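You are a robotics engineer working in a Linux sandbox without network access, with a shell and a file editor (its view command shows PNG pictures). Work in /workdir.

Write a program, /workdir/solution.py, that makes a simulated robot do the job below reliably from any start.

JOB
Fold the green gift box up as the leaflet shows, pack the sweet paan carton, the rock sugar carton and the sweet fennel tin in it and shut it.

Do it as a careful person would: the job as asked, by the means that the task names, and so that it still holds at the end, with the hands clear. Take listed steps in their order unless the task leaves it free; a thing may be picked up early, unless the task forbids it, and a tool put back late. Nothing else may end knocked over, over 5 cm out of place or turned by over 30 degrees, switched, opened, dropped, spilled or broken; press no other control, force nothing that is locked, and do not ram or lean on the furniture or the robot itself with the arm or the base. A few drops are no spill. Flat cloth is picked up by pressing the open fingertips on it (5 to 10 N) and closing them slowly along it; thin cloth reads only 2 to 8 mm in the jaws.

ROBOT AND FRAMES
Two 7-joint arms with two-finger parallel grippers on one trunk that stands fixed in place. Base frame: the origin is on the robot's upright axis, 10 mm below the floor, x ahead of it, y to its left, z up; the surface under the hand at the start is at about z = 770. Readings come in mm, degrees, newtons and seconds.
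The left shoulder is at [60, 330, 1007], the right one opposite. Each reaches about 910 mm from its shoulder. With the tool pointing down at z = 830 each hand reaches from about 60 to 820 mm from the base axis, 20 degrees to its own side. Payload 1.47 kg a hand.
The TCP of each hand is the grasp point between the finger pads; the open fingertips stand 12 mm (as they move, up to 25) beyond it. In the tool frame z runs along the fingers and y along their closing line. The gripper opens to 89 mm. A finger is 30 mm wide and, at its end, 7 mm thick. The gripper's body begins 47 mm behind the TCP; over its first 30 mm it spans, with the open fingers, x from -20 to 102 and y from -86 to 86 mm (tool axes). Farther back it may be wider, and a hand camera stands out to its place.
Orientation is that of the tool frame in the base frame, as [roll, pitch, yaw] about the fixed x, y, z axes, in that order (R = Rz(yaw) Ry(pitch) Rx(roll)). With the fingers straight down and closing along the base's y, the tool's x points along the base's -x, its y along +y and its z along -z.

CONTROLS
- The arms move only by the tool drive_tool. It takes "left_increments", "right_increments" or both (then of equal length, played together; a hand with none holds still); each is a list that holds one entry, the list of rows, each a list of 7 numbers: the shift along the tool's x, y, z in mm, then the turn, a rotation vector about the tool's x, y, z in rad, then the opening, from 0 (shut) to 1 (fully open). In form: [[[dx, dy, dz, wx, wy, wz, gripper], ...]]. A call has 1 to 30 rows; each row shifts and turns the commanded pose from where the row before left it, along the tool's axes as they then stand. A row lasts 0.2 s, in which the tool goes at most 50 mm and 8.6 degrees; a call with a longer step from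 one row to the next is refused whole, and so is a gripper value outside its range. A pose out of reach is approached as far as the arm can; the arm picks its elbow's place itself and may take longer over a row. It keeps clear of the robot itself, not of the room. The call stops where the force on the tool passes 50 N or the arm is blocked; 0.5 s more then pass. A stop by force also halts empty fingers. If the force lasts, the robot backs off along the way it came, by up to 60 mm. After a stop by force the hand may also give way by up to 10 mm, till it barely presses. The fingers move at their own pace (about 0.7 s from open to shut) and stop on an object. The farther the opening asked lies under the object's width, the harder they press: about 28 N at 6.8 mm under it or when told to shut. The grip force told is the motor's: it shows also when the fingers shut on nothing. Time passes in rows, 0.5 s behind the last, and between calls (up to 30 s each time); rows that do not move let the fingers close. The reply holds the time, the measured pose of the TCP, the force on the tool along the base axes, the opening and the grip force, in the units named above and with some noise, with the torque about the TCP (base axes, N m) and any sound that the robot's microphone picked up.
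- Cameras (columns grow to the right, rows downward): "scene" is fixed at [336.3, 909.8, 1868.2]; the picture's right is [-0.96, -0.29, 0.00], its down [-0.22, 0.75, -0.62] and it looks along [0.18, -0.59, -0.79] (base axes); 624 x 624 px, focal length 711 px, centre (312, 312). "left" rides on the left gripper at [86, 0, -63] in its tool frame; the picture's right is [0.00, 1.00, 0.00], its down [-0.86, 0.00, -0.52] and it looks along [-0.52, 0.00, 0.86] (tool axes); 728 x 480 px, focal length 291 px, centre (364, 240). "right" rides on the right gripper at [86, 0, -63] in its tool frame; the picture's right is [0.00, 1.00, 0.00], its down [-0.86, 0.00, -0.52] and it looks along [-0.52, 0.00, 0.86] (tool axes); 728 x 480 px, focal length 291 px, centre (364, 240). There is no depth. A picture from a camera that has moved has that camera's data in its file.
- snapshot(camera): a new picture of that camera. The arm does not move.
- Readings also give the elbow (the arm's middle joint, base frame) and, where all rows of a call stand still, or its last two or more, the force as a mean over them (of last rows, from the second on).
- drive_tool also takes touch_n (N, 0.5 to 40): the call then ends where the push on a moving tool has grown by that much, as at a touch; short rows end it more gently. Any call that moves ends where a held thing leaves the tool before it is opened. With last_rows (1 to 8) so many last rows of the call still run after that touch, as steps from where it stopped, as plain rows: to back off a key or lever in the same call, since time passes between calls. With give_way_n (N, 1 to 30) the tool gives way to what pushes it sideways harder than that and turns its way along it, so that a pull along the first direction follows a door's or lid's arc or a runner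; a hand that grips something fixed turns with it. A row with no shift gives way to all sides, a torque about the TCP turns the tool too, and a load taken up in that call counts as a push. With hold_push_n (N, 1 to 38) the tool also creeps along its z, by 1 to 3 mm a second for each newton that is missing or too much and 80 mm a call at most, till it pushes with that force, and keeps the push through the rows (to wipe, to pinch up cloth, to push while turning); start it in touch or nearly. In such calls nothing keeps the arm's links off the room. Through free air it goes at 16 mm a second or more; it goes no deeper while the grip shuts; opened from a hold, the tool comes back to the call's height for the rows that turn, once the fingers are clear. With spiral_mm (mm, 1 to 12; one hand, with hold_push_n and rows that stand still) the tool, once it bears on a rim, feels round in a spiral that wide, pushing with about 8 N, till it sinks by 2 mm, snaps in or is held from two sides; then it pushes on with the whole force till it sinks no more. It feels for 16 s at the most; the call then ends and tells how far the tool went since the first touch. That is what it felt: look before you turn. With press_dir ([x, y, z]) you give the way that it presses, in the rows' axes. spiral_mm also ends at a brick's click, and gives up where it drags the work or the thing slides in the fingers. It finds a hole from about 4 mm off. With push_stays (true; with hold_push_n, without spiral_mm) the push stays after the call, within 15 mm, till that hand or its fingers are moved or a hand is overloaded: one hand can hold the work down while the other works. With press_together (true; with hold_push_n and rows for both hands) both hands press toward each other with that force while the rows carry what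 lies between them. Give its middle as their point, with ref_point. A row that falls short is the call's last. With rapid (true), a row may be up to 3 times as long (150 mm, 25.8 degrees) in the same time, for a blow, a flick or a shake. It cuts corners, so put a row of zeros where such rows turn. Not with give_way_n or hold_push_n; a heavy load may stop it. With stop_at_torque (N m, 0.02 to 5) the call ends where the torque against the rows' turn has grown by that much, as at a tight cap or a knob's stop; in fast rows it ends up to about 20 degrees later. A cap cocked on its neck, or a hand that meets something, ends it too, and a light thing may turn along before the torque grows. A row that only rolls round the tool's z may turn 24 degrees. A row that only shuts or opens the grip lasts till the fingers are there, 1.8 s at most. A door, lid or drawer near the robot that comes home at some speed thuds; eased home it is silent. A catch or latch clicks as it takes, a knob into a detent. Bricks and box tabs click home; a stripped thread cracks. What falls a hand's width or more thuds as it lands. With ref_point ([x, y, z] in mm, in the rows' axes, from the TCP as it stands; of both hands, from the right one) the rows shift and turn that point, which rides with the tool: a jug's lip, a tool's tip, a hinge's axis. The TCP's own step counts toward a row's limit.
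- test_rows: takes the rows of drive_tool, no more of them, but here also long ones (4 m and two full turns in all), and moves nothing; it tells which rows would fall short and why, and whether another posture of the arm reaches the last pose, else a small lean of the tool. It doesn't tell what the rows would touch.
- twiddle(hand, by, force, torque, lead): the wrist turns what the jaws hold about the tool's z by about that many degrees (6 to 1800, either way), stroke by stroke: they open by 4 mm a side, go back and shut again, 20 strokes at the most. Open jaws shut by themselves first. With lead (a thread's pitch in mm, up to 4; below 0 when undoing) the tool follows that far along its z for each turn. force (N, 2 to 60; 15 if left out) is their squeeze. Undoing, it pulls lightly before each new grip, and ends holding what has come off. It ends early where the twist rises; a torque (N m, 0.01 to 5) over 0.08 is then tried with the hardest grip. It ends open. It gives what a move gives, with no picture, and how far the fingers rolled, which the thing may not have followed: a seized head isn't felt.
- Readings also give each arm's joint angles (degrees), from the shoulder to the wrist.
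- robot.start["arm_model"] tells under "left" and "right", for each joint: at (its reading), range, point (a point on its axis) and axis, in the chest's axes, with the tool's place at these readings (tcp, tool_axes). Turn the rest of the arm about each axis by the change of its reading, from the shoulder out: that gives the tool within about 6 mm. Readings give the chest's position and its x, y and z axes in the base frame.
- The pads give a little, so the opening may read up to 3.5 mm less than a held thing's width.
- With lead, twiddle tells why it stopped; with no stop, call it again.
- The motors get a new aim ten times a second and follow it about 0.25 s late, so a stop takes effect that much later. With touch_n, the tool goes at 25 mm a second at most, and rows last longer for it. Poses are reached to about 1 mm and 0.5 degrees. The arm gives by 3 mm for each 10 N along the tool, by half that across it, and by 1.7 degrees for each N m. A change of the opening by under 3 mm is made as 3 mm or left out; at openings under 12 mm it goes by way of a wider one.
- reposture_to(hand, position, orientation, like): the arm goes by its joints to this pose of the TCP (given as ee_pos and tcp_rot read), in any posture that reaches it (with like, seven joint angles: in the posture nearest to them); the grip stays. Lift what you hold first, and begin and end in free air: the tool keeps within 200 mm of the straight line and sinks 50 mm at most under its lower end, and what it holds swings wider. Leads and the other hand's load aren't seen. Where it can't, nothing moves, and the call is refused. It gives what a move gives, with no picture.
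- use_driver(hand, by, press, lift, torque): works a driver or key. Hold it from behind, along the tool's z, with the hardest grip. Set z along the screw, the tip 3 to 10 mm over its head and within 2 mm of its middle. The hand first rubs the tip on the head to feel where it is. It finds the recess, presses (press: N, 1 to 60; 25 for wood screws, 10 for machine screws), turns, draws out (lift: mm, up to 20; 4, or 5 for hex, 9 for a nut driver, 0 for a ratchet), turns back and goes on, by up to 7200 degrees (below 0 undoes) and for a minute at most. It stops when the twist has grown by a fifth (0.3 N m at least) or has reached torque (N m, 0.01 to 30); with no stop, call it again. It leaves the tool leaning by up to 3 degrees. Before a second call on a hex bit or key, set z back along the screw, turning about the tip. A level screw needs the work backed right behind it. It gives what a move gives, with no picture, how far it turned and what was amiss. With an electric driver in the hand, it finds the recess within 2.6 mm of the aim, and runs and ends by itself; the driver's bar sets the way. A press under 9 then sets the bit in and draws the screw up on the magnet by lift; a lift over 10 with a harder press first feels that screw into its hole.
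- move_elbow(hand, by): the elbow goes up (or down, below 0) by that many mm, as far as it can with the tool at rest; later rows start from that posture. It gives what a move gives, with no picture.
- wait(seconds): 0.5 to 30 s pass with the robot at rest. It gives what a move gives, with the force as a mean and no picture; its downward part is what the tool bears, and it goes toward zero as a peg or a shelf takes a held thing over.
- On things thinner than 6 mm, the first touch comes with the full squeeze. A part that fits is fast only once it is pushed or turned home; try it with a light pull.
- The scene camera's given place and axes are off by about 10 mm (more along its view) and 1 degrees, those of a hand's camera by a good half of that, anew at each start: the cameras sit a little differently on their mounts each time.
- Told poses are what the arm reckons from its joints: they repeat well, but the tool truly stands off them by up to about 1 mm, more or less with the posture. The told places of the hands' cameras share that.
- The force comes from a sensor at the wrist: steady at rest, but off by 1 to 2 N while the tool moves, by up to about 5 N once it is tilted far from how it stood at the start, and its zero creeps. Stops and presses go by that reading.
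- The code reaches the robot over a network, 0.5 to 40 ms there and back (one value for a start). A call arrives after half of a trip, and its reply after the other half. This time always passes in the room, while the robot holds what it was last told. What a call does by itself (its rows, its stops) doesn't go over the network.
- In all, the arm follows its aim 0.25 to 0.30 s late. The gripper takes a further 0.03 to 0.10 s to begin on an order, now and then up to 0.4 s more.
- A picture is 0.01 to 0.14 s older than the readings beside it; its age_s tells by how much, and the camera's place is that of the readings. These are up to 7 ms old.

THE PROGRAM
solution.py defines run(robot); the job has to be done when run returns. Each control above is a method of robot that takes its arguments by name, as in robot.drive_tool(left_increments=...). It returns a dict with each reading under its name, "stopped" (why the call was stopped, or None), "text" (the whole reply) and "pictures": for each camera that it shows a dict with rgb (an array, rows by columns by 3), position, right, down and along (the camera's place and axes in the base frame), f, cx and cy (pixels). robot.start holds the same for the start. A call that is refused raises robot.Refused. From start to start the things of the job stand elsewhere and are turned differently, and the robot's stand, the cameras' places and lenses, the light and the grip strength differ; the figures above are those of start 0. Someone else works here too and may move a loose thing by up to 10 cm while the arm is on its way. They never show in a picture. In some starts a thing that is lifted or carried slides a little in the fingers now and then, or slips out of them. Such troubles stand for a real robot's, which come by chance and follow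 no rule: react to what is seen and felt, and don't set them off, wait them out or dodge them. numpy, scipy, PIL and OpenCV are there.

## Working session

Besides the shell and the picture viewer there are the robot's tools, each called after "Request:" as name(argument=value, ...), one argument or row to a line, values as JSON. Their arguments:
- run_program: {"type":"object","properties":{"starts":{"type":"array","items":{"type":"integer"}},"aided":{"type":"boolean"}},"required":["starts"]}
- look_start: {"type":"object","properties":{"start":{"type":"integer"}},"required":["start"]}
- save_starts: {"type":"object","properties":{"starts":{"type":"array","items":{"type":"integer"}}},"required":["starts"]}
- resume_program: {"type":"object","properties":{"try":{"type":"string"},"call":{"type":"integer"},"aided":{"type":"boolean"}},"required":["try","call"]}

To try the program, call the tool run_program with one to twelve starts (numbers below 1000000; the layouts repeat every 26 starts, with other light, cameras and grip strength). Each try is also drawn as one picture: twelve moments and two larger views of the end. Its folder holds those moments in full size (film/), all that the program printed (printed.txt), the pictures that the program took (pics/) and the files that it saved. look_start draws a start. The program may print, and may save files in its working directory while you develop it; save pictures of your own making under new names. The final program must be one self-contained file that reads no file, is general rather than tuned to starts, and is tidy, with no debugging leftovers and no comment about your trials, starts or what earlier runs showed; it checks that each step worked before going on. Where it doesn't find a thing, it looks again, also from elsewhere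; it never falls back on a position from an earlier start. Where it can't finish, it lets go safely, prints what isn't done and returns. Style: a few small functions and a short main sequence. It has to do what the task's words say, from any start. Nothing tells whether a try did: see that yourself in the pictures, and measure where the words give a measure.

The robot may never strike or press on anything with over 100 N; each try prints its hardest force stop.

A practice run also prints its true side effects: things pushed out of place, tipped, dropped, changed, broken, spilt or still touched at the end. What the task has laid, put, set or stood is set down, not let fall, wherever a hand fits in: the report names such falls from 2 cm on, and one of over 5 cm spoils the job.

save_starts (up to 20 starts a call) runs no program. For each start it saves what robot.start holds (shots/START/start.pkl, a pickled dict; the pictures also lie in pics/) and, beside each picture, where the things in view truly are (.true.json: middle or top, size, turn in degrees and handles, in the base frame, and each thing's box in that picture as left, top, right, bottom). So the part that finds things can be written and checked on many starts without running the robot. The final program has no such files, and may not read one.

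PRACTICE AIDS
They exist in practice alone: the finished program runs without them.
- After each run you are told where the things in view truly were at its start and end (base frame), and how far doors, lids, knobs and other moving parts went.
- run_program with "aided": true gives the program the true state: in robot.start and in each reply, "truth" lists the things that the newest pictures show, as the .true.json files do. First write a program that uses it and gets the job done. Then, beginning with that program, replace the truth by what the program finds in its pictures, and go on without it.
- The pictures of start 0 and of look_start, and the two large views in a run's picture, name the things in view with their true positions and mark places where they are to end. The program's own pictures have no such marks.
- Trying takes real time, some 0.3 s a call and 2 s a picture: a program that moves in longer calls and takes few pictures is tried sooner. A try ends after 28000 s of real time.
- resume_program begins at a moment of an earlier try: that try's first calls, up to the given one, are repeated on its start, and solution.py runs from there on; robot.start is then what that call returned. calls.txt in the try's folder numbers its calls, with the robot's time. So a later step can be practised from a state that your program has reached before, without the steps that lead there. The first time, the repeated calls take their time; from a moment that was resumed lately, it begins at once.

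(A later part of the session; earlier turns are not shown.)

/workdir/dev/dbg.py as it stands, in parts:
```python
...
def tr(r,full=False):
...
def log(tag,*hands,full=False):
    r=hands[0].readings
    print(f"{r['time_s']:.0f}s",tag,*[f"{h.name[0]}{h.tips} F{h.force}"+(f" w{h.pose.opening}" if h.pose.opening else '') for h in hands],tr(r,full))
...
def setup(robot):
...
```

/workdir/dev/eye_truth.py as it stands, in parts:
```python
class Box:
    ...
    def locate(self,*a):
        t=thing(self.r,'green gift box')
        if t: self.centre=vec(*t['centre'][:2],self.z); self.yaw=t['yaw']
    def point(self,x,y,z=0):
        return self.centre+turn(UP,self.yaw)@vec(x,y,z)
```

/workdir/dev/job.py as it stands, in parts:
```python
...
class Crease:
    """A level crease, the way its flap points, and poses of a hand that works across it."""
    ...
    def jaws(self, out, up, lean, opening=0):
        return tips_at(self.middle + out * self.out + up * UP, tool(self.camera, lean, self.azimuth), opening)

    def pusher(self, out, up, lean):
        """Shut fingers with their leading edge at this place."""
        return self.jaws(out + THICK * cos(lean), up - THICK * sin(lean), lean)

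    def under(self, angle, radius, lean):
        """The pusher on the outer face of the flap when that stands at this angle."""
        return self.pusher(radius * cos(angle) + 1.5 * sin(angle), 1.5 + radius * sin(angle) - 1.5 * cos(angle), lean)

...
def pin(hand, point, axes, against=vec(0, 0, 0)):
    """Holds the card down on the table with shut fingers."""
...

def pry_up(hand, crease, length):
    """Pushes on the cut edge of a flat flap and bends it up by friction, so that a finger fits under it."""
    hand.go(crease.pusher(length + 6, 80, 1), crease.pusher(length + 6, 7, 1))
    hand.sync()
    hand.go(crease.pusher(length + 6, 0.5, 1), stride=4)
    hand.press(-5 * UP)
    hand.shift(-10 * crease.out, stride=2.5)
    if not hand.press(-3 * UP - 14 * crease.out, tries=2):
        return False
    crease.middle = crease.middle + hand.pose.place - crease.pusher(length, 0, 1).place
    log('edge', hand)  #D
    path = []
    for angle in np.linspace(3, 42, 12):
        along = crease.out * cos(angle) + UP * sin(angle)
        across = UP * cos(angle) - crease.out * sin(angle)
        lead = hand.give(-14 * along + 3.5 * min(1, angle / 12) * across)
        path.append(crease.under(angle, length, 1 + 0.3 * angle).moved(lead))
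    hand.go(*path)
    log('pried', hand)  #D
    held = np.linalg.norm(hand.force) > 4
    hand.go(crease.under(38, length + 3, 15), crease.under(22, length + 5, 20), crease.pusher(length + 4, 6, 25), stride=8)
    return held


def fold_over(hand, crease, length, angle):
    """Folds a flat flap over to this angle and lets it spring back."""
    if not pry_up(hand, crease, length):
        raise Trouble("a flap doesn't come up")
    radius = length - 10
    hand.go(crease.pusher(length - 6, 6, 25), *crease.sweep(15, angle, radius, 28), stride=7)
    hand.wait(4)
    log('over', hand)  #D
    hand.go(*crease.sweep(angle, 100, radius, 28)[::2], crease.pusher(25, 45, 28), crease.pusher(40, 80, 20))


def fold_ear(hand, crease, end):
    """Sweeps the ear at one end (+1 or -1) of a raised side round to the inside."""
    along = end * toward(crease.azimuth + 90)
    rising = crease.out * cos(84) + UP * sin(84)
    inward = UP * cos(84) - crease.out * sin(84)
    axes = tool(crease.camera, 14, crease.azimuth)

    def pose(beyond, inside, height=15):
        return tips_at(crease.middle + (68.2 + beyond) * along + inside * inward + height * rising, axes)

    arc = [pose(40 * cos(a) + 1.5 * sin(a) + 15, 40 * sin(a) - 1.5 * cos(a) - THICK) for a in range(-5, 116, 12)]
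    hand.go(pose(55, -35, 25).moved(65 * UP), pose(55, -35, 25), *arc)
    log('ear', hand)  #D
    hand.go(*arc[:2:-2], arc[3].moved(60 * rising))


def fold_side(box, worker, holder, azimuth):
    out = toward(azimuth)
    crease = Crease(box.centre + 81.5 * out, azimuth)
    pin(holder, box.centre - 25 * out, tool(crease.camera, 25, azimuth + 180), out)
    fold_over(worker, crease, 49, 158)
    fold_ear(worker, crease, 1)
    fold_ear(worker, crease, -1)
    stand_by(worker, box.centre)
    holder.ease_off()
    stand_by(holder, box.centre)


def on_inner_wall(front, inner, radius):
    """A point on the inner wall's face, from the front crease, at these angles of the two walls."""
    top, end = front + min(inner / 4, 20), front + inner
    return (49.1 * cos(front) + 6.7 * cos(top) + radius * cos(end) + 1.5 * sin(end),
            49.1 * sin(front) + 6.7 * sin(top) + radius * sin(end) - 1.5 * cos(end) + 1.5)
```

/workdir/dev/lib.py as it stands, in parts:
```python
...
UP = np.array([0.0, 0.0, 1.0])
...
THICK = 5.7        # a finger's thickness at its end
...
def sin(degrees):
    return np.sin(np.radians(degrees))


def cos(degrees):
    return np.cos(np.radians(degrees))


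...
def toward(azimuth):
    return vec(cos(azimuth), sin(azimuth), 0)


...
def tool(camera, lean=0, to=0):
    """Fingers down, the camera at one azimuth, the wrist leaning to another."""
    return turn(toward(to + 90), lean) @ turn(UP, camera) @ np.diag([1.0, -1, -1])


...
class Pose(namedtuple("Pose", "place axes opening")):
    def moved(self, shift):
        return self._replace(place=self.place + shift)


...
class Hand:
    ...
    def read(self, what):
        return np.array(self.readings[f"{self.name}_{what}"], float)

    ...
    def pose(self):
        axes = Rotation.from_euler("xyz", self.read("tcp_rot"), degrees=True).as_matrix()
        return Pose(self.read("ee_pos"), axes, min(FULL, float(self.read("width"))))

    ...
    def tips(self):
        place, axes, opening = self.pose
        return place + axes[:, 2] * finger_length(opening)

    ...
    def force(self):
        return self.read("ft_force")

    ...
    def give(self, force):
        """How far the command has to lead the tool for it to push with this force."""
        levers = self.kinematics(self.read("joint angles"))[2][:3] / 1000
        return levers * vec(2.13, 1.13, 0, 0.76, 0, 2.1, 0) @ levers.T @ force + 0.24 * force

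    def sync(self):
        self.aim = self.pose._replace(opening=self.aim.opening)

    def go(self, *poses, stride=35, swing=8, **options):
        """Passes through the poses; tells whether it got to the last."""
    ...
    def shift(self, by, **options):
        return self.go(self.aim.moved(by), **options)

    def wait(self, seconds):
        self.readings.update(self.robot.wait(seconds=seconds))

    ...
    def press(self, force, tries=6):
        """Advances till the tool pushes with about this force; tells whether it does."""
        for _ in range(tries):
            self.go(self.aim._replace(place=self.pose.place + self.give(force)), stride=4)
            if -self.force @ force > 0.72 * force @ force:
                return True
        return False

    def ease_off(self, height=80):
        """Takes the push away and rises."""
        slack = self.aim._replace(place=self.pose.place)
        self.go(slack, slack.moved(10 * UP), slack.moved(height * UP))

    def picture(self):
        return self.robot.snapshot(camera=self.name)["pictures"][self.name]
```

Request:
resume_program(
  try="025_start17",
  call=15,
  aided=true,
)

```text
start 17: the program ran to its end; ended at 146 s after 132 calls; force stops 0; side effects: giftbox is still touched; picture: runs/029_start17/film.png
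truly, at the start (base frame, mm): green gift box middle [563.0, 159.0, 754.0], turned 75.0 degrees; sweet paan carton middle [587.0, -141.0, 771.0], turned -122.0 degrees; green gift box inside top [561.0, 159.0, 755.0], turned 75.0 degrees; rock sugar carton middle [525.0, -85.0, 770.0], turned -122.0 degrees; sweet fennel tin middle [476.0, -182.0, 770.0], turned -122.0 degrees; sweets board middle [534.0, -150.0, 756.0], turned -122.0 degrees; green gift box back wall middle [469.0, 183.0, 754.0], turned to -0.0 degrees (shut 90.0, open 0.0); green gift box lid middle [381.0, 206.0, 754.0], turned to -0.0 degrees (shut 90.0, open 0.0); green gift box left side middle [536.0, 56.0, 754.0], turned to -0.0 degrees (shut 90.0, open 0.0); green gift box left back ear middle [443.0, 80.0, 754.0], turned to 0.0 degrees (shut 90.0, open 0.0); green gift box left lid wing middle [354.0, 114.0, 754.0], turned to 0.0 degrees (shut 90.0, open 0.0); green gift box right lid wing middle [403.0, 299.0, 754.0], turned to 0.0 degrees (shut 90.0, open 0.0); green gift box right back ear middle [497.0, 285.0, 754.0], turned to 0.0 degrees (shut 90.0, open 0.0); green gift box lid flap middle [298.0, 228.0, 754.0], turned to -0.0 degrees (shut 90.0, open 0.0); green gift box left front ear middle [630.0, 31.0, 754.0], turned to -0.0 degrees (shut 90.0, open 0.0); green gift box right side middle [589.0, 261.0, 754.0], turned to -0.0 degrees (shut 90.0, open 0.0)
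truly, at the end (base frame, mm): green gift box middle [491.0, 191.0, 754.0], turned 75.0 degrees; sweet paan carton middle [587.0, -141.0, 771.0], turned -122.0 degrees; green gift box inside top [489.0, 192.0, 755.0], turned 75.0 degrees; rock sugar carton middle [525.0, -85.0, 770.0], turned -122.0 degrees; sweet fennel tin middle [476.0, -182.0, 770.0], turned -122.0 degrees; green gift box right side middle [517.0, 294.0, 754.0], turned to -0.0 degrees (shut 90.0, open 0.0); green gift box left side middle [464.0, 88.0, 754.0], turned to 0.0 degrees (shut 90.0, open 0.0); green gift box back wall middle [398.0, 215.0, 754.0], turned to 0.0 degrees (shut 90.0, open 0.0); green gift box right front ear middle [612.0, 269.0, 754.0], turned to 0.1 degrees (shut 90.0, open 0.0); green gift box front wall middle [584.0, 167.0, 754.0], turned to 0.0 degrees (shut 90.0, open 0.0); green gift box right back ear middle [425.0, 318.0, 754.0], turned to 0.3 degrees (shut 90.0, open 0.0); green gift box left back ear middle [372.0, 113.0, 754.0], turned to 0.0 degrees (shut 90.0, open 0.0); green gift box left front ear middle [558.0, 64.0, 754.0], turned to -0.0 degrees (shut 90.0, open 0.0); green gift box wall top middle [611.0, 160.0, 754.0], turned to -0.0 degrees (shut 90.0, open 0.0); green gift box inner wall middle [638.0, 153.0, 754.0], turned to -0.0 degrees (shut 90.0, open 0.0); green gift box lid middle [309.0, 238.0, 754.0], turned to -0.0 degrees (shut 90.0, open 0.0)
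truly, parts that move: green gift box back wall turns from 90 (shut) to 0 (open) degrees: -0 at the start, -0 to -0 on the way, 0 at the end; green gift box lid turns from 90 (shut) to 0 (open) degrees: -0 at the start, -0 to -0 on the way, -0 at the end; green gift box left side turns from 90 (shut) to 0 (open) degrees: -0 at the start, -0 to -0 on the way, 0 at the end; green gift box left back ear turns from 90 (shut) to 0 (open) degrees: 0 at the start, 0 to 0 on the way, 0 at the end; green gift box left lid wing turns from 90 (shut) to 0 (open) degrees: 0 at the start, 0 to 0 on the way, 0 at the end; green gift box right lid wing turns from 90 (shut) to 0 (open) degrees: 0 at the start, 0 to 0 on the way, 0 at the end; green gift box right back ear turns from 90 (shut) to 0 (open) degrees: 0 at the start, 0 to 0.3 on the way, 0.3 at the end; green gift box lid flap turns from 90 (shut) to 0 (open) degrees: -0 at the start, -0 to -0 on the way, -0 at the end
[491. 189. 752.] 76.0
1 5 0 n49.1 z0.1 Fn12 Fz3 |n48.6 z0.1 Fn15 Fz2 |
1 4 1.5 n49.1 z0.1 Fn12 Fz3 [491, 190, 754] y76 t0|n48.5 z0.0 Fn15 Fz1 |
1 6 -1.5 n48.2 z0.1 Fn10 Fz2 |n47.7 z0.4 Fn13 Fz1 |
1 5 -3 n48.3 z0.2 Fn11 Fz1 |n47.8 z0.1 Fn15 Fz0 |
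5 5 0 n42.7 z2.7 Fn3 Fz6 |n39.7 z3.0 Fn3 Fz5 |
5 4 1.5 n43.1 z2.8 Fn4 Fz5 |n39.9 z3.0 Fn4 Fz6 |
5 6 -1.5 n42.3 z2.9 Fn4 Fz6 |n39.6 z2.9 Fn4 Fz6 |
5 5 -3 n40.9 z2.8 Fn3 Fz6 [491, 191, 754] y76 t0|n38.4 z3.0 Fn4 Fz6 |
9 5 0 n41.8 z2.9 Fn5 Fz6 |n39.3 z3.3 Fn5 Fz7 |
9 4 1.5 n42.5 z3.0 Fn3 Fz5 |n39.6 z2.8 Fn3 Fz6 |
9 6 -1.5 n41.6 z2.8 Fn4 Fz7 [491, 191, 754] y75 t0|n38.7 z3.2 Fn4 Fz6 |
9 5 -3 n43.6 z2.5 Fn4 Fz5 |n40.5 z3.1 Fn3 Fz5 |
```

```bash
cd /workdir && cat > dev/t17.py <<'EOF'
def run(robot):
    left,right=setup(robot); box=Box(left,752.0); print(box.centre,box.yaw)
    length=49; hand=left
    def S(w=0): return 'n%.1f z%.1f Fn%.0f Fz%.0f %s|'%((hand.tips-crease.middle)@out+(-THICK if not w else w/2),hand.tips[2]-752,hand.force@out,hand.force[2],tr(hand.readings))
    for lean,down,gap,dy in [(l,5,g,d) for l in (-2,-6) for g,d in ((5,0),(4,1.5),(5,-3))]:
        box.locate(); out=toward(box.yaw); crease=Crease(box.centre+81.5*out,box.yaw+dy)
        hand.go(crease.pusher(length+gap,7,lean))
        hand.go(crease.pusher(length+gap,0.5,lean),stride=4); hand.press(-down*UP); s=f'{lean} {gap} {dy} '
        hand.shift(-(gap+9) * crease.out, stride=2.5); s+=S()
        hand.shift(10*UP-crease.out, stride=2.5); s+=S()
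        print(s)
        hand.shift(12*crease.out); hand.go(crease.pusher(length+gap,7,lean))
    for lean,w in ((8,80),(16,50),(25,40)):
      for gap,dy in ((5,0),(4,2)):
        box.locate(); out=toward(box.yaw); crease=Crease(box.centre+81.5*out,box.yaw+dy)
        pad=lambda n,z: crease.jaws(n-w/2*cos(lean),z+w/2*sin(lean),lean,w)
        hand.go(pad(length+gap,20),pad(length+gap,20),pad(length+gap,20),pad(length+gap,7))
        hand.go(pad(length+gap,0.5+THICK*sin(lean)),stride=4); hand.press(-5*UP); s=f'pad {lean} {gap} {dy} z0={w/2*sin(lean):.1f} '
        hand.shift(-(gap+9) * crease.out, stride=2.5); s+=S(w*cos(lean))+str(hand.pose.opening)
        hand.shift(10*UP-crease.out, stride=2.5); s+=S(w*cos(lean))
        print(s)
        hand.shift(12*crease.out); hand.go(pad(length+gap,17))
EOF
./mk t17
```

```text
(no output)
```

Request:
resume_program(
  try="025_start17",
  call=15,
  aided=true,
)

```text
start 17: the program ran to its end; ended at 153 s after 124 calls; force stops 0; side effects: giftbox is still touched; picture: runs/030_start17/film.png
truly, at the start (base frame, mm): green gift box middle [563.0, 159.0, 754.0], turned 75.0 degrees; sweet paan carton middle [587.0, -141.0, 771.0], turned -122.0 degrees; green gift box inside top [561.0, 159.0, 755.0], turned 75.0 degrees; rock sugar carton middle [525.0, -85.0, 770.0], turned -122.0 degrees; sweet fennel tin middle [476.0, -182.0, 770.0], turned -122.0 degrees; sweets board middle [534.0, -150.0, 756.0], turned -122.0 degrees; green gift box back wall middle [469.0, 183.0, 754.0], turned to -0.0 degrees (shut 90.0, open 0.0); green gift box lid middle [381.0, 206.0, 754.0], turned to -0.0 degrees (shut 90.0, open 0.0); green gift box left side middle [536.0, 56.0, 754.0], turned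 to -0.0 degrees (shut 90.0, open 0.0); green gift box left back ear middle [443.0, 80.0, 754.0], turned to 0.0 degrees (shut 90.0, open 0.0); green gift box left lid wing middle [354.0, 114.0, 754.0], turned to 0.0 degrees (shut 90.0, open 0.0); green gift box right lid wing middle [403.0, 299.0, 754.0], turned to 0.0 degrees (shut 90.0, open 0.0); green gift box right back ear middle [497.0, 285.0, 754.0], turned to 0.0 degrees (shut 90.0, open 0.0); green gift box lid flap middle [298.0, 228.0, 754.0], turned to -0.0 degrees (shut 90.0, open 0.0); green gift box left front ear middle [630.0, 31.0, 754.0], turned to -0.0 degrees (shut 90.0, open 0.0); green gift box right side middle [589.0, 261.0, 754.0], turned to -0.0 degrees (shut 90.0, open 0.0)
truly, at the end (base frame, mm): green gift box middle [490.0, 191.0, 754.0], turned 76.0 degrees; sweet paan carton middle [587.0, -141.0, 771.0], turned -122.0 degrees; green gift box inside top [489.0, 191.0, 755.0], turned 76.0 degrees; rock sugar carton middle [525.0, -85.0, 770.0], turned -122.0 degrees; sweet fennel tin middle [476.0, -182.0, 770.0], turned -122.0 degrees; green gift box right side middle [516.0, 294.0, 754.0], turned to -0.0 degrees (shut 90.0, open 0.0); green gift box left side middle [464.0, 88.0, 754.0], turned to 0.0 degrees (shut 90.0, open 0.0); green gift box back wall middle [397.0, 215.0, 754.0], turned to 0.0 degrees (shut 90.0, open 0.0); green gift box front wall middle [584.0, 168.0, 754.0], turned to 0.0 degrees (shut 90.0, open 0.0); green gift box right back ear middle [423.0, 317.0, 754.0], turned to 0.0 degrees (shut 90.0, open 0.0); green gift box right front ear middle [611.0, 270.0, 754.0], turned to 0.0 degrees (shut 90.0, open 0.0); green gift box left back ear middle [371.0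, 112.0, 754.0], turned to 0.0 degrees (shut 90.0, open 0.0); green gift box left front ear middle [559.0, 64.0, 754.0], turned to -0.0 degrees (shut 90.0, open 0.0); green gift box wall top middle [611.0, 161.0, 754.0], turned to -0.0 degrees (shut 90.0, open 0.0); green gift box inner wall middle [637.0, 154.0, 754.0], turned to -0.0 degrees (shut 90.0, open 0.0); green gift box lid middle [309.0, 237.0, 754.0], turned to -0.0 degrees (shut 90.0, open 0.0)
truly, parts that move: green gift box back wall turns from 90 (shut) to 0 (open) degrees: -0 at the start, -0 to -0 on the way, 0 at the end; green gift box lid turns from 90 (shut) to 0 (open) degrees: -0 at the start, -0 to -0 on the way, -0 at the end; green gift box left side turns from 90 (shut) to 0 (open) degrees: -0 at the start, -0 to -0 on the way, 0 at the end; green gift box left back ear turns from 90 (shut) to 0 (open) degrees: 0 at the start, 0 to 0 on the way, 0 at the end; green gift box left lid wing turns from 90 (shut) to 0 (open) degrees: 0 at the start, 0 to 0 on the way, 0 at the end; green gift box right lid wing turns from 90 (shut) to 0 (open) degrees: 0 at the start, 0 to 0 on the way, 0 at the end; green gift box right back ear turns from 90 (shut) to 0 (open) degrees: 0 at the start, 0 to 0 on the way, 0 at the end; green gift box lid flap turns from 90 (shut) to 0 (open) degrees: -0 at the start, -0 to -0 on the way, -0 at the end
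[491. 189. 752.] 76.0
-2 5 0 n48.9 z0.2 Fn14 Fz4 |n47.7 z8.0 Fn14 Fz-0 Rside:10|
-2 4 1.5 n49.0 z0.2 Fn13 Fz2 Rside:0 [491, 190, 754] y76 t0|n47.9 z8.4 Fn13 Fz-1 Rside:10|
-2 5 -3 n48.1 z0.3 Fn13 Fz2 Rside:0|n47.1 z9.0 Fn13 Fz-1 Rside:11|
-6 5 0 n48.7 z0.5 Fn10 Fz3 Rside:0|n47.8 z8.4 Fn10 Fz-1 Rside:10|
-6 4 1.5 n48.9 z0.6 Fn11 Fz3 Rside:0|n47.9 z8.7 Fn11 Fz-1 Rside:10 [490, 190, 754] y76 t0|
-6 5 -3 n49.1 z0.5 Fn11 Fz4 Rside:0|n48.3 z7.5 Fn11 Fz-1 Rside:8|
pad 8 5 0 z0=5.6 n47.7 z5.9 Fn7 Fz3 Rside:0|81.6n46.9 z13.9 Fn8 Fz-2 Rside:9|
pad 8 4 2 z0=5.6 n48.3 z6.0 Fn6 Fz4 Rside:0|81.6n47.7 z12.4 Fn8 Fz-1 Rside:7|
pad 16 5 0 z0=6.9 n52.5 z8.5 Fn5 Fz8 Rside:0|51.1n48.0 z12.1 Fn3 Fz-1 Rside:4|
pad 16 4 2 z0=6.9 n53.0 z8.4 Fn5 Fz7 Rside:1 [490, 191, 754] y76 t0|51.1n47.8 z14.4 Fn3 Fz-2 Rside:6|
pad 25 5 0 z0=8.5 n51.6 z7.5 Fn3 Fz5 Rside:0|41.2n47.2 z15.2 Fn0 Fz-0 |
pad 25 4 2 z0=8.5 n51.4 z7.0 Fn3 Fz5 |41.6n47.8 z14.4 Fn-0 Fz-1 |
```

```bash
cd /workdir && python3 - <<'EOF'
s=open('dev/job.py').read()
a=s.index('def pry_up'); b=s.index('def fold_over')
s=s[:a]+'''def meet_edge(hand, crease, length):
    """Slides a fingertip along the table till it pushes on the cut edge of a flat flap."""
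    hand.go(crease.pusher(length + 6, 80, -3), crease.pusher(length + 6, 7, -3))
    hand.sync()
    hand.go(crease.pusher(length + 6, 0.5, -3), stride=4)
    hand.press(-5 * UP)
    level = hand.tips[2]
    for step in (11, 3, 3, 3, 3):
        hand.shift(-step * crease.out, stride=2.5)
        if hand.tips[2] > level + 1.5:
            break
        if hand.force @ crease.out > 10:
            crease.middle = crease.middle + hand.pose.place - crease.pusher(length, 0, -3).place
            return True
    log('no edge', hand)  #D
    hand.ease_off(20)
    return False


def pry_up(hand, crease, length):
    """Bends a flat flap up by friction on its edge, so that a finger fits under it."""
    if not meet_edge(hand, crease, length):
        return False
    log('edge', hand)  #D
    path = []
    for angle in np.linspace(0, 42, 13):
        along = crease.out * cos(angle) + UP * sin(angle)
        across = UP * cos(angle) - crease.out * sin(angle)
        lead = hand.give(-14 * along + 3.5 * min(1, angle / 12) * across)
        path.append(crease.under(angle, length, 0.4 * angle - 3).moved(lead))
    hand.go(*path)
    log('pried', hand)  #D
    held = np.linalg.norm(hand.force) > 4
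    hand.go(crease.under(38, length + 3, 15), crease.under(22, length + 5, 20), crease.pusher(length + 4, 6, 25), stride=8)
    return held


'''+s[b:]
s=s.replace('''    if not pry_up(hand, crease, length):
        raise''','''    if not any(pry_up(hand, crease, length) for _ in range(3)):
        raise''')
open('dev/job.py','w').write(s)
EOF
./mk t15
```

```text
(no output)
```

Request:
run_program(
  starts=[17],
  aided=true,
)

```text
start 17: the program ran to its end; ended at 157 s after 76 calls; force stops 0; side effects: giftbox is still touched; giftbox inner is still touched; picture: runs/031_start17/film.png
truly, at the start (base frame, mm): green gift box middle [563.0, 159.0, 754.0], turned 75.0 degrees; sweet paan carton middle [587.0, -141.0, 771.0], turned -122.0 degrees; green gift box inside top [561.0, 159.0, 755.0], turned 75.0 degrees; rock sugar carton middle [525.0, -85.0, 770.0], turned -122.0 degrees; sweet fennel tin middle [476.0, -182.0, 770.0], turned -122.0 degrees; sweets board middle [534.0, -150.0, 756.0], turned -122.0 degrees; green gift box back wall middle [469.0, 183.0, 754.0], turned to -0.0 degrees (shut 90.0, open 0.0); green gift box lid middle [381.0, 206.0, 754.0], turned to -0.0 degrees (shut 90.0, open 0.0); green gift box left side middle [536.0, 56.0, 754.0], turned to -0.0 degrees (shut 90.0, open 0.0); green gift box left back ear middle [443.0, 80.0, 754.0], turned to 0.0 degrees (shut 90.0, open 0.0); green gift box left lid wing middle [354.0, 114.0, 754.0], turned to 0.0 degrees (shut 90.0, open 0.0); green gift box right lid wing middle [403.0, 299.0, 754.0], turned to 0.0 degrees (shut 90.0, open 0.0); green gift box right back ear middle [497.0, 285.0, 754.0], turned to 0.0 degrees (shut 90.0, open 0.0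); green gift box lid flap middle [298.0, 228.0, 754.0], turned to -0.0 degrees (shut 90.0, open 0.0); green gift box left front ear middle [630.0, 31.0, 754.0], turned to -0.0 degrees (shut 90.0, open 0.0); green gift box right side middle [589.0, 261.0, 754.0], turned to -0.0 degrees (shut 90.0, open 0.0)
truly, at the end (base frame, mm): green gift box middle [489.0, 204.0, 754.0], turned 105.0 degrees; green gift box inside top [488.0, 203.0, 755.0], turned 105.0 degrees; green gift box inner wall middle [544.0, 219.0, 813.0], turned to 77.3 degrees (shut 90.0, open 0.0); green gift box wall top middle [567.0, 225.0, 805.0], turned to 12.1 degrees (shut 90.0, open 0.0); green gift box left side middle [513.0, 118.0, 777.0], turned to 71.8 degrees (shut 90.0, open 0.0); green gift box front wall middle [563.0, 224.0, 778.0], turned to 79.7 degrees (shut 90.0, open 0.0); green gift box left back ear middle [429.0, 120.0, 785.0], turned to 64.6 degrees (shut 90.0, open 0.0); green gift box back wall middle [396.0, 179.0, 754.0], turned to 0.0 degrees (shut 90.0, open 0.0); green gift box right front ear middle [535.0, 280.0, 786.0], turned to 98.1 degrees (shut 90.0, open 0.0); green gift box right back ear middle [394.0, 246.0, 784.0], turned to 62.6 degrees (shut 90.0, open 0.0); green gift box right side middle [466.0, 290.0, 777.0], turned to 72.8 degrees (shut 90.0, open 0.0); green gift box lid middle [309.0, 155.0, 754.0], turned to -0.0 degrees (shut 90.0, open 0.0); green gift box left lid wing middle [331.0, 62.0, 754.0], turned to 0.0 degrees (shut 90.0, open 0.0); green gift box right lid wing middle [281.0, 246.0, 754.0], turned to 1.1 degrees (shut 90.0, open 0.0); green gift box lid flap middle [225.0, 132.0, 754.0], turned to -0.0 degrees (shut 90.0, open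 0.0); sweets board middle [534.0, -150.0, 756.0], turned -122.0 degrees
truly, parts that move: green gift box back wall turns from 90 (shut) to 0 (open) degrees: -0 at the start, -0 to 0.1 on the way, 0 at the end; green gift box lid turns from 90 (shut) to 0 (open) degrees: -0 at the start, -0.1 to -0 on the way, -0 at the end; green gift box left side turns from 90 (shut) to 0 (open) degrees: -0 at the start, -0 to 144.8 on the way, 71.8 at the end; green gift box left back ear turns from 90 (shut) to 0 (open) degrees: 0 at the start, -18.8 to 127.6 on the way, 64.6 at the end; green gift box left lid wing turns from 90 (shut) to 0 (open) degrees: 0 at the start, 0 to 0 on the way, 0 at the end; green gift box right lid wing turns from 90 (shut) to 0 (open) degrees: 0 at the start, 0 to 1.1 on the way, 1.1 at the end; green gift box right back ear turns from 90 (shut) to 0 (open) degrees: 0 at the start, -33.8 to 124 on the way, 62.6 at the end; green gift box lid flap turns from 90 (shut) to 0 (open) degrees: -0 at the start, -0 to -0 on the way, -0 at the end
14s pin l[561.2 160.3 754.6] F[ 1.2 -0.3 22.6] [562, 159, 754] y75 t0
28s pin r[483.7 164.7 755.1] F[-1.3 -7.7 26.5] [491, 189, 754] y76 t0
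34s edge l[522.2 322.  752.3] F[ 2.1 11.1  4.7] [491, 190, 754] y76 t0
37s pried l[518.9 308.9 783.1] F[ 2.4 10.6  4.5] Rside:41
48s over l[503.1 241.4 772.5] F[-3.3  4.8 11.6] RBear:-34 RFear:-34 Rside:148
55s ear l[436.2 256.  770.4] F[-1.1 -0.2  0.2] RBear:124 Rside:82
62s ear l[567.9 222.3 769.3] F[ 1.  -0.4 -0.1] RBear:63 RFear:129 Rside:83
73s grip l[510.6 270.5 775.5] F[ 0.2  0.1 -0.3] w2.8 RFear:65 Rside:85 [490, 190, 754] y76 t0
76s turned l[468.7 280.5 775.6] F[-0.1 -0.3 -0.1] w2.8 [490, 200, 754] y105 t0
79s free l[467.9 285.5 844.7] F[-0.2 -0.2 -0.2] w40.0 
85s pin l[486.7 224.6 764.8] F[-2.6  2.9 28.2] Rside:86 [492, 200, 754] y105 t0
93s edge r[525.6  67.7 752.1] F[ -1.2 -14.3  10.6] [492, 199, 754] y105 t0
96s pried r[520.3  80.8 779. ] F[ 3.3 -8.   0.8] Lside:35 Rside:92 [490, 203, 754] y104 t0
107s over r[504.6 149.4 773. ] F[-2.6 -5.3  8.9] LBear:-19 LFear:-18 Lside:145 [491, 204, 754] y105 t0
114s ear r[568.9 167.4 769. ] F[ 1.   0.5 -0.2] LBear:-5 LFear:130 Lside:78
121s ear r[437.9 131.5 769.3] F[-1.3  0.   0. ] LBear:128 LFear:66
135s pin r[477.2 188.4 757.8] F[-2.6 -1.1 24.9] LBear:65 Lside:76 Rside:85
143s edge l[662.7 252.7 752.3] F[12.8  2.5  0.2] [490, 204, 754] y105 t0
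146s pried l[649.3 249.5 783.8] F[12.   2.4  5.6] [489, 204, 754] y105 t0 in:27 top:15
True
148s rest l[665.  254.3 755.3] F[ 0.1  0.1 -0.2] in:9 top:1
151s L l[623.3 243.2 790.8] F[3.7 1.4 4.1] in:68 top:13
153s 30 l[596.4 235.6 813.3] F[ 2.5  0.2 -0.8] Fwall:26 RFear:66 Rside:81 in:74 top:14
154s 50 l[574.2 229.8 821.9] F[2.  1.  0.5] Fwall:45 LFear:70 Lside:72 RFear:72 Rside:74
156s 70 l[550.4 223.1 821.6] F[1.7 0.  1.4] Fwall:63 LFear:79 Lside:71 RFear:79 Rside:72 in:78
157s 87 l[532.  218.1 817.2] F[0.4 0.3 5.2] Fwall:80 LFear:101 Lside:72 RFear:98 Rside:73 in:77 top:12
[558.2 224.9 752. ] 15.0
157s end l[532.  218.1 817.2] F[0.4 0.3 5.2] Bwall:0 Fwall:80 LBear:65 LFear:101 Lside:72 RBear:63 RFear:98 Rside:73 [489, 204, 754] y105 t0 in:77 lid:0 top:12
```

```bash
cd /workdir && ls runs/031_start17/pics runs/031_start17/film; tail -14 runs/031_start17/calls.txt
```

```text
runs/031_start17/film:
00_0s.png
01_14s.png
02_26s.png
03_44s.png
04_57s.png
05_69s.png
06_83s.png
07_96s.png
08_110s.png
09_131s.png
10_146s.png
11_157s.png

runs/031_start17/pics:
000_left.json
000_left.png
000_right.json
000_right.png
000_scene.json
000_scene.png
099_left.json
099_left.png
63 134.7 s drive_tool
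64 138.2 s drive_tool
65 139.2 s drive_tool
66 140.2 s drive_tool
67 141.8 s drive_tool
68 142.7 s drive_tool
69 145.9 s drive_tool
70 148.2 s drive_tool
71 150.8 s drive_tool
72 152.7 s drive_tool
73 154.3 s drive_tool
74 155.8 s drive_tool
75 157.4 s drive_tool
76 157.4 s snapshot
```

View /workdir/runs/031_start17/film.png

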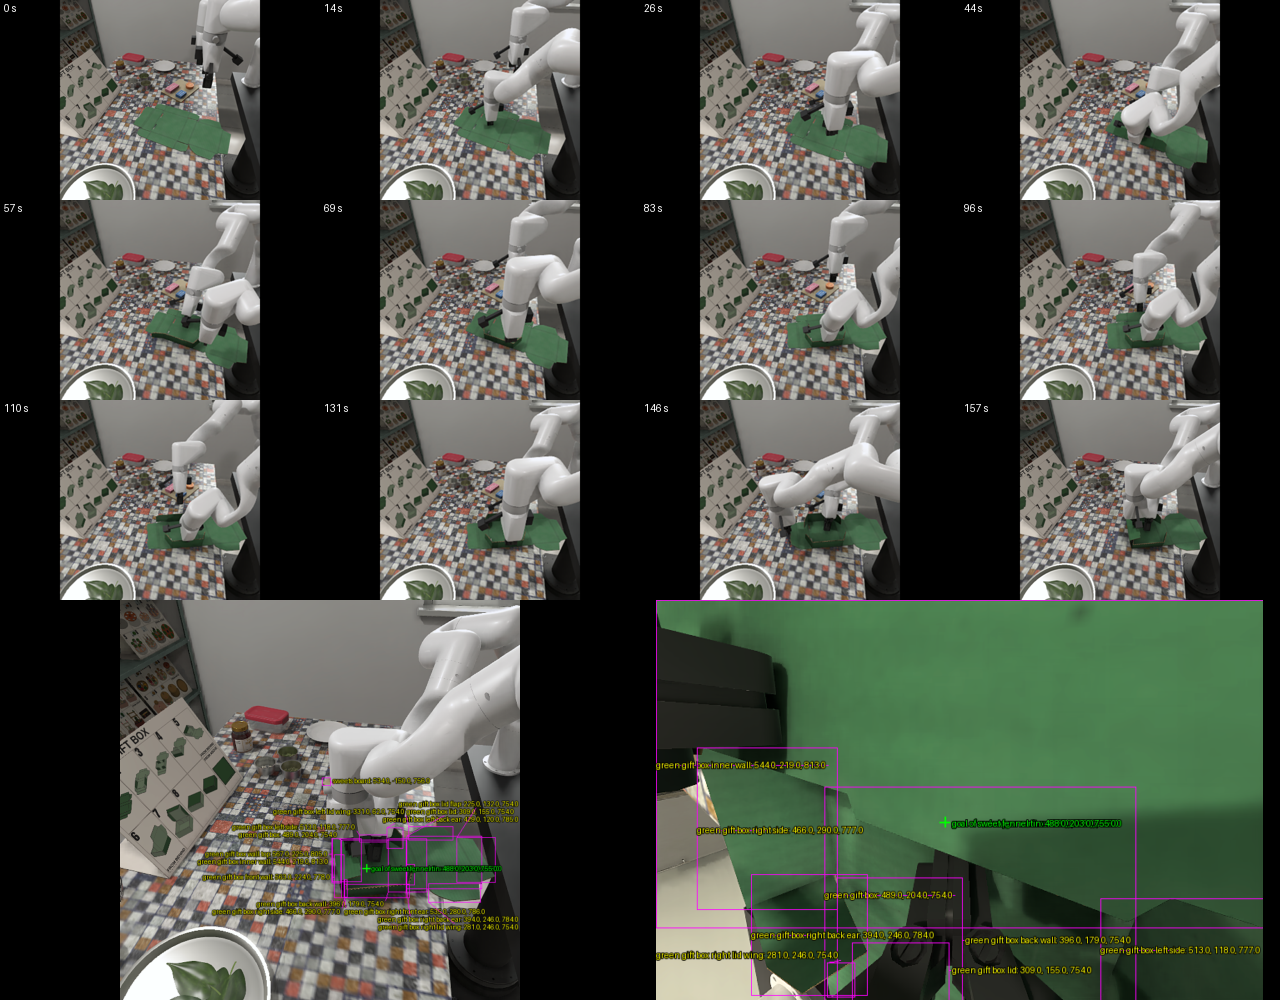

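```bash
cd /workdir && python3 - <<'EOF'
s=open('dev/job.py').read()
a=s.index('def fold_ear'); b=s.index('def fold_side')
s=s[:a]+'''def fold_ear(hand, crease, end):
    """Sweeps the ear at one end (+1 or -1) of a raised side inward and pinches it against the side."""
    along = end * toward(crease.azimuth + 90)

    def pose(beyond, inside, opening=0, height=15):
        return crease.jaws(height * sin(7) - inside, height + inside * sin(7), 7, opening).moved((68.2 + beyond) * along)

    hand.go(pose(50, -35, 0, 90), pose(50, -35), pose(50, -15), pose(38, 10), pose(18, 24), stride=20)
    log('swept', hand)  #D
    hand.go(*[pose(18, 9, 36)] * 4, pose(-25, 9, 36), pose(-25, 4, 12), stride=10)
    hand.wait(1)
    log('ear', hand)  #D
    hand.go(*[pose(-25, 9, 36)] * 3, pose(22, 9, 36), pose(22, 9, 36, 90), stride=20)
    log('left', hand)  #D


'''+s[b:]
s=s.replace("box.centre - 25 * out, tool(crease.camera, 25, azimuth + 180)","box.centre - 30 * out, tool(crease.camera, 12, azimuth + 180)")
open('dev/job.py','w').write(s)
EOF
./mk t15
```

```text
(no output)
```

Request:
run_program(
  starts=[17],
  aided=true,
)

```text
start 17: the program ran to its end; ended at 179 s after 85 calls; force stops 0; side effects: giftbox is still touched; giftbox inner is still touched; giftbox left side is still touched; picture: runs/032_start17/film.png
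truly, at the start (base frame, mm): green gift box middle [563.0, 159.0, 754.0], turned 75.0 degrees; sweet paan carton middle [587.0, -141.0, 771.0], turned -122.0 degrees; green gift box inside top [561.0, 159.0, 755.0], turned 75.0 degrees; rock sugar carton middle [525.0, -85.0, 770.0], turned -122.0 degrees; sweet fennel tin middle [476.0, -182.0, 770.0], turned -122.0 degrees; sweets board middle [534.0, -150.0, 756.0], turned -122.0 degrees; green gift box back wall middle [469.0, 183.0, 754.0], turned to -0.0 degrees (shut 90.0, open 0.0); green gift box lid middle [381.0, 206.0, 754.0], turned to -0.0 degrees (shut 90.0, open 0.0); green gift box left side middle [536.0, 56.0, 754.0], turned to -0.0 degrees (shut 90.0, open 0.0); green gift box left back ear middle [443.0, 80.0, 754.0], turned to 0.0 degrees (shut 90.0, open 0.0); green gift box left lid wing middle [354.0, 114.0, 754.0], turned to 0.0 degrees (shut 90.0, open 0.0); green gift box right lid wing middle [403.0, 299.0, 754.0], turned to 0.0 degrees (shut 90.0, open 0.0); green gift box right back ear middle [497.0, 285.0, 754.0], turned to 0.0 degrees (shut 90.0, open 0.0); green gift box lid flap middle [298.0, 228.0, 754.0], turned to -0.0 degrees (shut 90.0, open 0.0); green gift box left front ear middle [630.0, 31.0, 754.0], turned to -0.0 degrees (shut 90.0, open 0.0); green gift box right side middle [589.0, 261.0, 754.0], turned to -0.0 degrees (shut 90.0, open 0.0)
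truly, at the end (base frame, mm): green gift box middle [489.0, 198.0, 754.0], turned 105.0 degrees; green gift box inside top [487.0, 198.0, 755.0], turned 105.0 degrees; green gift box inner wall middle [543.0, 213.0, 812.0], turned to 79.4 degrees (shut 90.0, open 0.0); green gift box wall top middle [566.0, 219.0, 805.0], turned to 12.9 degrees (shut 90.0, open 0.0); green gift box left back ear middle [440.0, 122.0, 784.0], turned to 92.1 degrees (shut 90.0, open 0.0); green gift box left side middle [512.0, 114.0, 778.0], turned to 76.1 degrees (shut 90.0, open 0.0); green gift box front wall middle [562.0, 218.0, 778.0], turned to 80.0 degrees (shut 90.0, open 0.0); green gift box right front ear middle [540.0, 269.0, 781.0], turned to 91.6 degrees (shut 90.0, open 0.0); green gift box back wall middle [396.0, 173.0, 754.0], turned to 0.0 degrees (shut 90.0, open 0.0); green gift box right back ear middle [409.0, 235.0, 781.0], turned to 91.1 degrees (shut 90.0, open 0.0); green gift box right side middle [467.0, 279.0, 778.0], turned to 84.2 degrees (shut 90.0, open 0.0); green gift box lid middle [308.0, 150.0, 754.0], turned to -0.0 degrees (shut 90.0, open 0.0); green gift box left lid wing middle [330.0, 57.0, 754.0], turned to 0.0 degrees (shut 90.0, open 0.0); green gift box right lid wing middle [280.0, 241.0, 754.0], turned to 0.0 degrees (shut 90.0, open 0.0); green gift box lid flap middle [225.0, 127.0, 754.0], turned to -0.0 degrees (shut 90.0, open 0.0); sweets board middle [534.0, -150.0, 756.0], turned -122.0 degrees
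truly, parts that move: green gift box back wall turns from 90 (shut) to 0 (open) degrees: -0 at the start, -0.1 to 0.1 on the way, 0 at the end; green gift box lid turns from 90 (shut) to 0 (open) degrees: -0 at the start, -0 to -0 on the way, -0 at the end; green gift box left side turns from 90 (shut) to 0 (open) degrees: -0 at the start, -0 to 146.8 on the way, 76.1 at the end; green gift box left back ear turns from 90 (shut) to 0 (open) degrees: 0 at the start, -27.9 to 166.5 on the way, 92.1 at the end; green gift box left lid wing turns from 90 (shut) to 0 (open) degrees: 0 at the start, 0 to 0 on the way, 0 at the end; green gift box right lid wing turns from 90 (shut) to 0 (open) degrees: 0 at the start, 0 to 0 on the way, 0 at the end; green gift box right back ear turns from 90 (shut) to 0 (open) degrees: 0 at the start, -27.9 to 167.4 on the way, 91.1 at the end; green gift box lid flap turns from 90 (shut) to 0 (open) degrees: -0 at the start, -0 to -0 on the way, -0 at the end
80.7 157.  754.6] F[ 1.2 -3.6 23.1] [490, 188, 754] y76 t0
35s edge l[520.8 320.8 752.1] F[ 1.9 10.6  4.5] 
38s pried l[517.  308.5 781.5] F[2.3 9.8 3.5] Rside:39 [489, 188, 754] y76 t0
49s over l[501.7 241.1 772.7] F[-2.   4.5 11. ] RBear:-28 RFear:-28 Rside:147
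56s swept l[418.3 268.2 769.4] F[-1.  -0.2 -0.1] RBear:82 Rside:84
60s ear l[464.7 276.4 766.8] F[ 0.  -0.2 -0.1] w12.0 RBear:167 RFear:-12 Rside:81
63s left l[420.4 292.  842.8] F[-0.2 -0.1 -0.4] w36.0 RBear:91 Rside:80
68s swept l[585.1 224.7 769.4] F[ 1.9 -0.3 -1. ] RFear:93 Rside:85
72s ear l[548.3 254.6 766.4] F[-0.3  0.  -0.8] w12.4 RFear:168 Rside:82 [489, 189, 754] y76 t0
75s left l[594.8 247.7 842. ] F[ 0.1 -0.1 -0.6] w36.0 RFear:92 Rside:81
84s grip l[507.8 269.3 775.8] F[ 0.  -0.1 -0.3] w2.8 Rside:84 [488, 188, 754] y76 t0
86s turned l[468.3 280.4 775.8] F[ 0.1  0.  -0.5] w2.8 [490, 200, 754] y105 t0
89s free l[466.5 286.7 845. ] F[ 0.  -0.2 -0.3] w40.0 
96s pin l[480.7 229.6 755. ] F[-0.6  5.9 23.1] [490, 199, 754] y105 t0
104s edge r[524.3  67.3 752.1] F[ -0.4 -13.4   8.7] [491, 199, 754] y105 t0
107s pried r[520.4  80.  782.5] F[  3.4 -10.2   3.7] Lside:41 [490, 199, 754] y105 t0
118s over r[503.9 147.9 773.4] F[-1.7 -6.7  9.4] LBear:-28 LFear:-28 Lside:147
125s swept r[587.4 163.5 769.3] F[ 0.8  1.  -0.1] LBear:-12 LFear:90 Lside:84
130s ear r[551.1 133.  766.7] F[ 0.2  0.5 -0.1] w12.0 LFear:168 Lside:82
132s left r[597.9 140.4 841.7] F[ 0.   0.2 -0.2] w36.0 LFear:93 Lside:80
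138s swept r[420.7 119.5 770.9] F[-0.6 -0.5 -0.7] LBear:85 Lside:85 [491, 199, 754] y105 t0
142s ear r[468.1 111.3 768.1] F[ 2.2 -0.9 -0.3] w12.4 LBear:166 Lside:84 [491, 198, 754] y105 t0
146s left r[424.8  94.6 843. ] F[-0.3  0.3 -0.3] w36.4 LBear:92 Lside:80
157s pin r[477.6 184.3 757.9] F[-3.5 -2.6 23.4] Lside:77 [489, 198, 754] y105 t0
164s edge l[663.  246.2 752.3] F[10.5  2.3  1.4] 
167s pried l[649. 243. 784.] F[11.1  2.7  6. ] Lside:76 in:27 top:15
True
169s rest l[665.5 247.7 755.6] F[-0.2  0.  -0.4] in:9 top:2
172s L l[624.3 237.  790.7] F[4.1 1.5 4.1] in:66 top:13
174s 30 l[596.6 229.2 813.2] F[ 2.1  1.4 -0.3] Fwall:25 in:73 top:14
175s 50 l[574.1 223.3 822.1] F[2.  0.  1.2] Fwall:44 in:75
177s 70 l[549.7 216.5 820.8] F[0.8 0.3 2. ] Fwall:64 in:78 top:13
178s 87 l[531.3 211.9 815. ] F[ 0.9 -0.4  1.7] Fwall:80 in:79
[558.5 218.3 752. ] 15.0
178s end l[531.3 211.9 815. ] F[ 0.9 -0.4  1.7] Bwall:0 Fwall:80 LBear:92 LFear:93 Lside:76 RBear:91 RFear:92 Rside:84 [489, 198, 754] y105 t0 in:79 lid:0 top:13
```

```bash
cd /workdir; cat tmp/kin.py | head -60; sed -n 62,86p runs/032_start17/calls.txt
```

```text
import sys; sys.path.insert(0,'/workdir/dev')
from base import *; from arms import ARMS
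ST=pickle.loads(bytes.fromhex(ARMS)); AR={h:Arm(ST,h) for h in (L,Rr)}
def skel(h,q):
    t,Q,p,a=AR[h].fk(q); fa=a[4]*np.sign(a[4]@(p[3]-p[4]))
    chain=[p[1],p[2],p[3],p[4]+260*fa,p[4],p[6]-70*Q[:,2],p[6],t-60*Q[:,2]]
    names=['up','up2','fore1','fore','wr','fl','gr']
    return np.vstack([np.linspace(u,v,12) for u,v in zip(chain,chain[1:])]),np.repeat(names,12)
def clear(pl,pr):
    ql,el=AR[L].ik(*pl[:2]); qr,er=AR[Rr].ik(*pr[:2]); return dist(ql,qr)+f" L{np.round(ql).astype(int)} {el:.0f} R{np.round(qr).astype(int)} {er:.0f}"
def dist(ql,qr):
    A,n=skel(L,ql); B,m=skel(Rr,qr); D=np.linalg.norm(A[:,None]-B[None],axis=2); i,j=np.unravel_index(D.argmin(),D.shape)
    D2=D[:-12,:-12]; k,l=np.unravel_index(D2.argmin(),D2.shape)
    return f"{D.min():.0f}({n[i]},{m[j]}) arms {D2.min():.0f}({n[k]},{m[l]})"
if __name__=='__main__':
    ql,_=AR[L].ik(*at(V(523,198,773),tool(210,25,45),0)[:2]); print('event',dist(ql,V(60.2,26.6,14.0,102.1,-45.2,57.8,26.9)))
    for Cy in (170,280):
      C=V(510,Cy,764)
      for yaw,side in ((-90,0),(-90,25),(-70,0),(-70,15),(-55,0)):
        az=yaw-90; pl=at(C-15*dirn(az)+9*UP,tool(180,25,az-115),0)
        for n,z,lean in ((183,30,35),(120,85,30),(40,60,15),(60,25,0)):
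            R=Rot.from_rotvec(-np.radians(side)*dirn(az)).as_matrix()@tool(az+90,lean,az)
            print(Cy,yaw,side,n,clear(pl,at(C+n*dirn(az)+z*UP,R,0)))
62 132.1 s drive_tool
63 137.6 s drive_tool
64 140.9 s drive_tool
65 142.4 s wait
66 145.7 s drive_tool
67 147.2 s drive_tool
68 148.7 s drive_tool
69 150.7 s drive_tool
70 153.5 s drive_tool
71 154.4 s drive_tool
72 155.4 s drive_tool
73 156.7 s drive_tool
74 160.3 s drive_tool
75 161.2 s drive_tool
76 162.2 s drive_tool
77 163.7 s drive_tool
78 167.0 s drive_tool
79 169.3 s drive_tool
80 171.9 s drive_tool
81 173.8 s drive_tool
82 175.4 s drive_tool
83 176.9 s drive_tool
84 178.5 s drive_tool
85 178.5 s snapshot
```

```bash
cd /workdir && cat > dev/t18.py <<'EOF'
def run(robot):
    left,right=setup(robot); box=Box(left,752.2)
    az=box.yaw-90; out=toward(az)
    pin(right,box.point(0,22),tool(box.yaw-90,25,box.yaw+155),out); box.locate()
    c=Crease(box.point(0,-121),az,90); print(pry_up(left,c,52.5)); log('rest',left)
    c.middle=c.middle-49.5*out
    left.go(c.pusher(95,6,25),*[c.pusher(*on_inner_wall(0,a,35),25) for a in np.linspace(15,85,8)],stride=7); log('L',left)
    left.go(*[c.pusher(*on_inner_wall(a,85,35),25-a*.29) for a in np.linspace(8,87,10)],stride=8); log('up',left)
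    def straddle(inner,outer,z): return c.jaws((inner+outer)/2,z,0,outer-inner)
    print(c.middle,c.azimuth,(left.tips-c.middle)@out)
    left.go(straddle(-26,14,64),stride=3); log('open',left)
    for p in ((-31,14,54),(-31,8,46),(-28,3,38),(-23,2,30),(-16,2,24),(-11,2,22),(-8.5,1.5,21)):
        left.go(straddle(*p),stride=2.5); log(str(p),left)
    left.picture(); right.picture()
EOF
./mk t18
```

```text
(no output)
```

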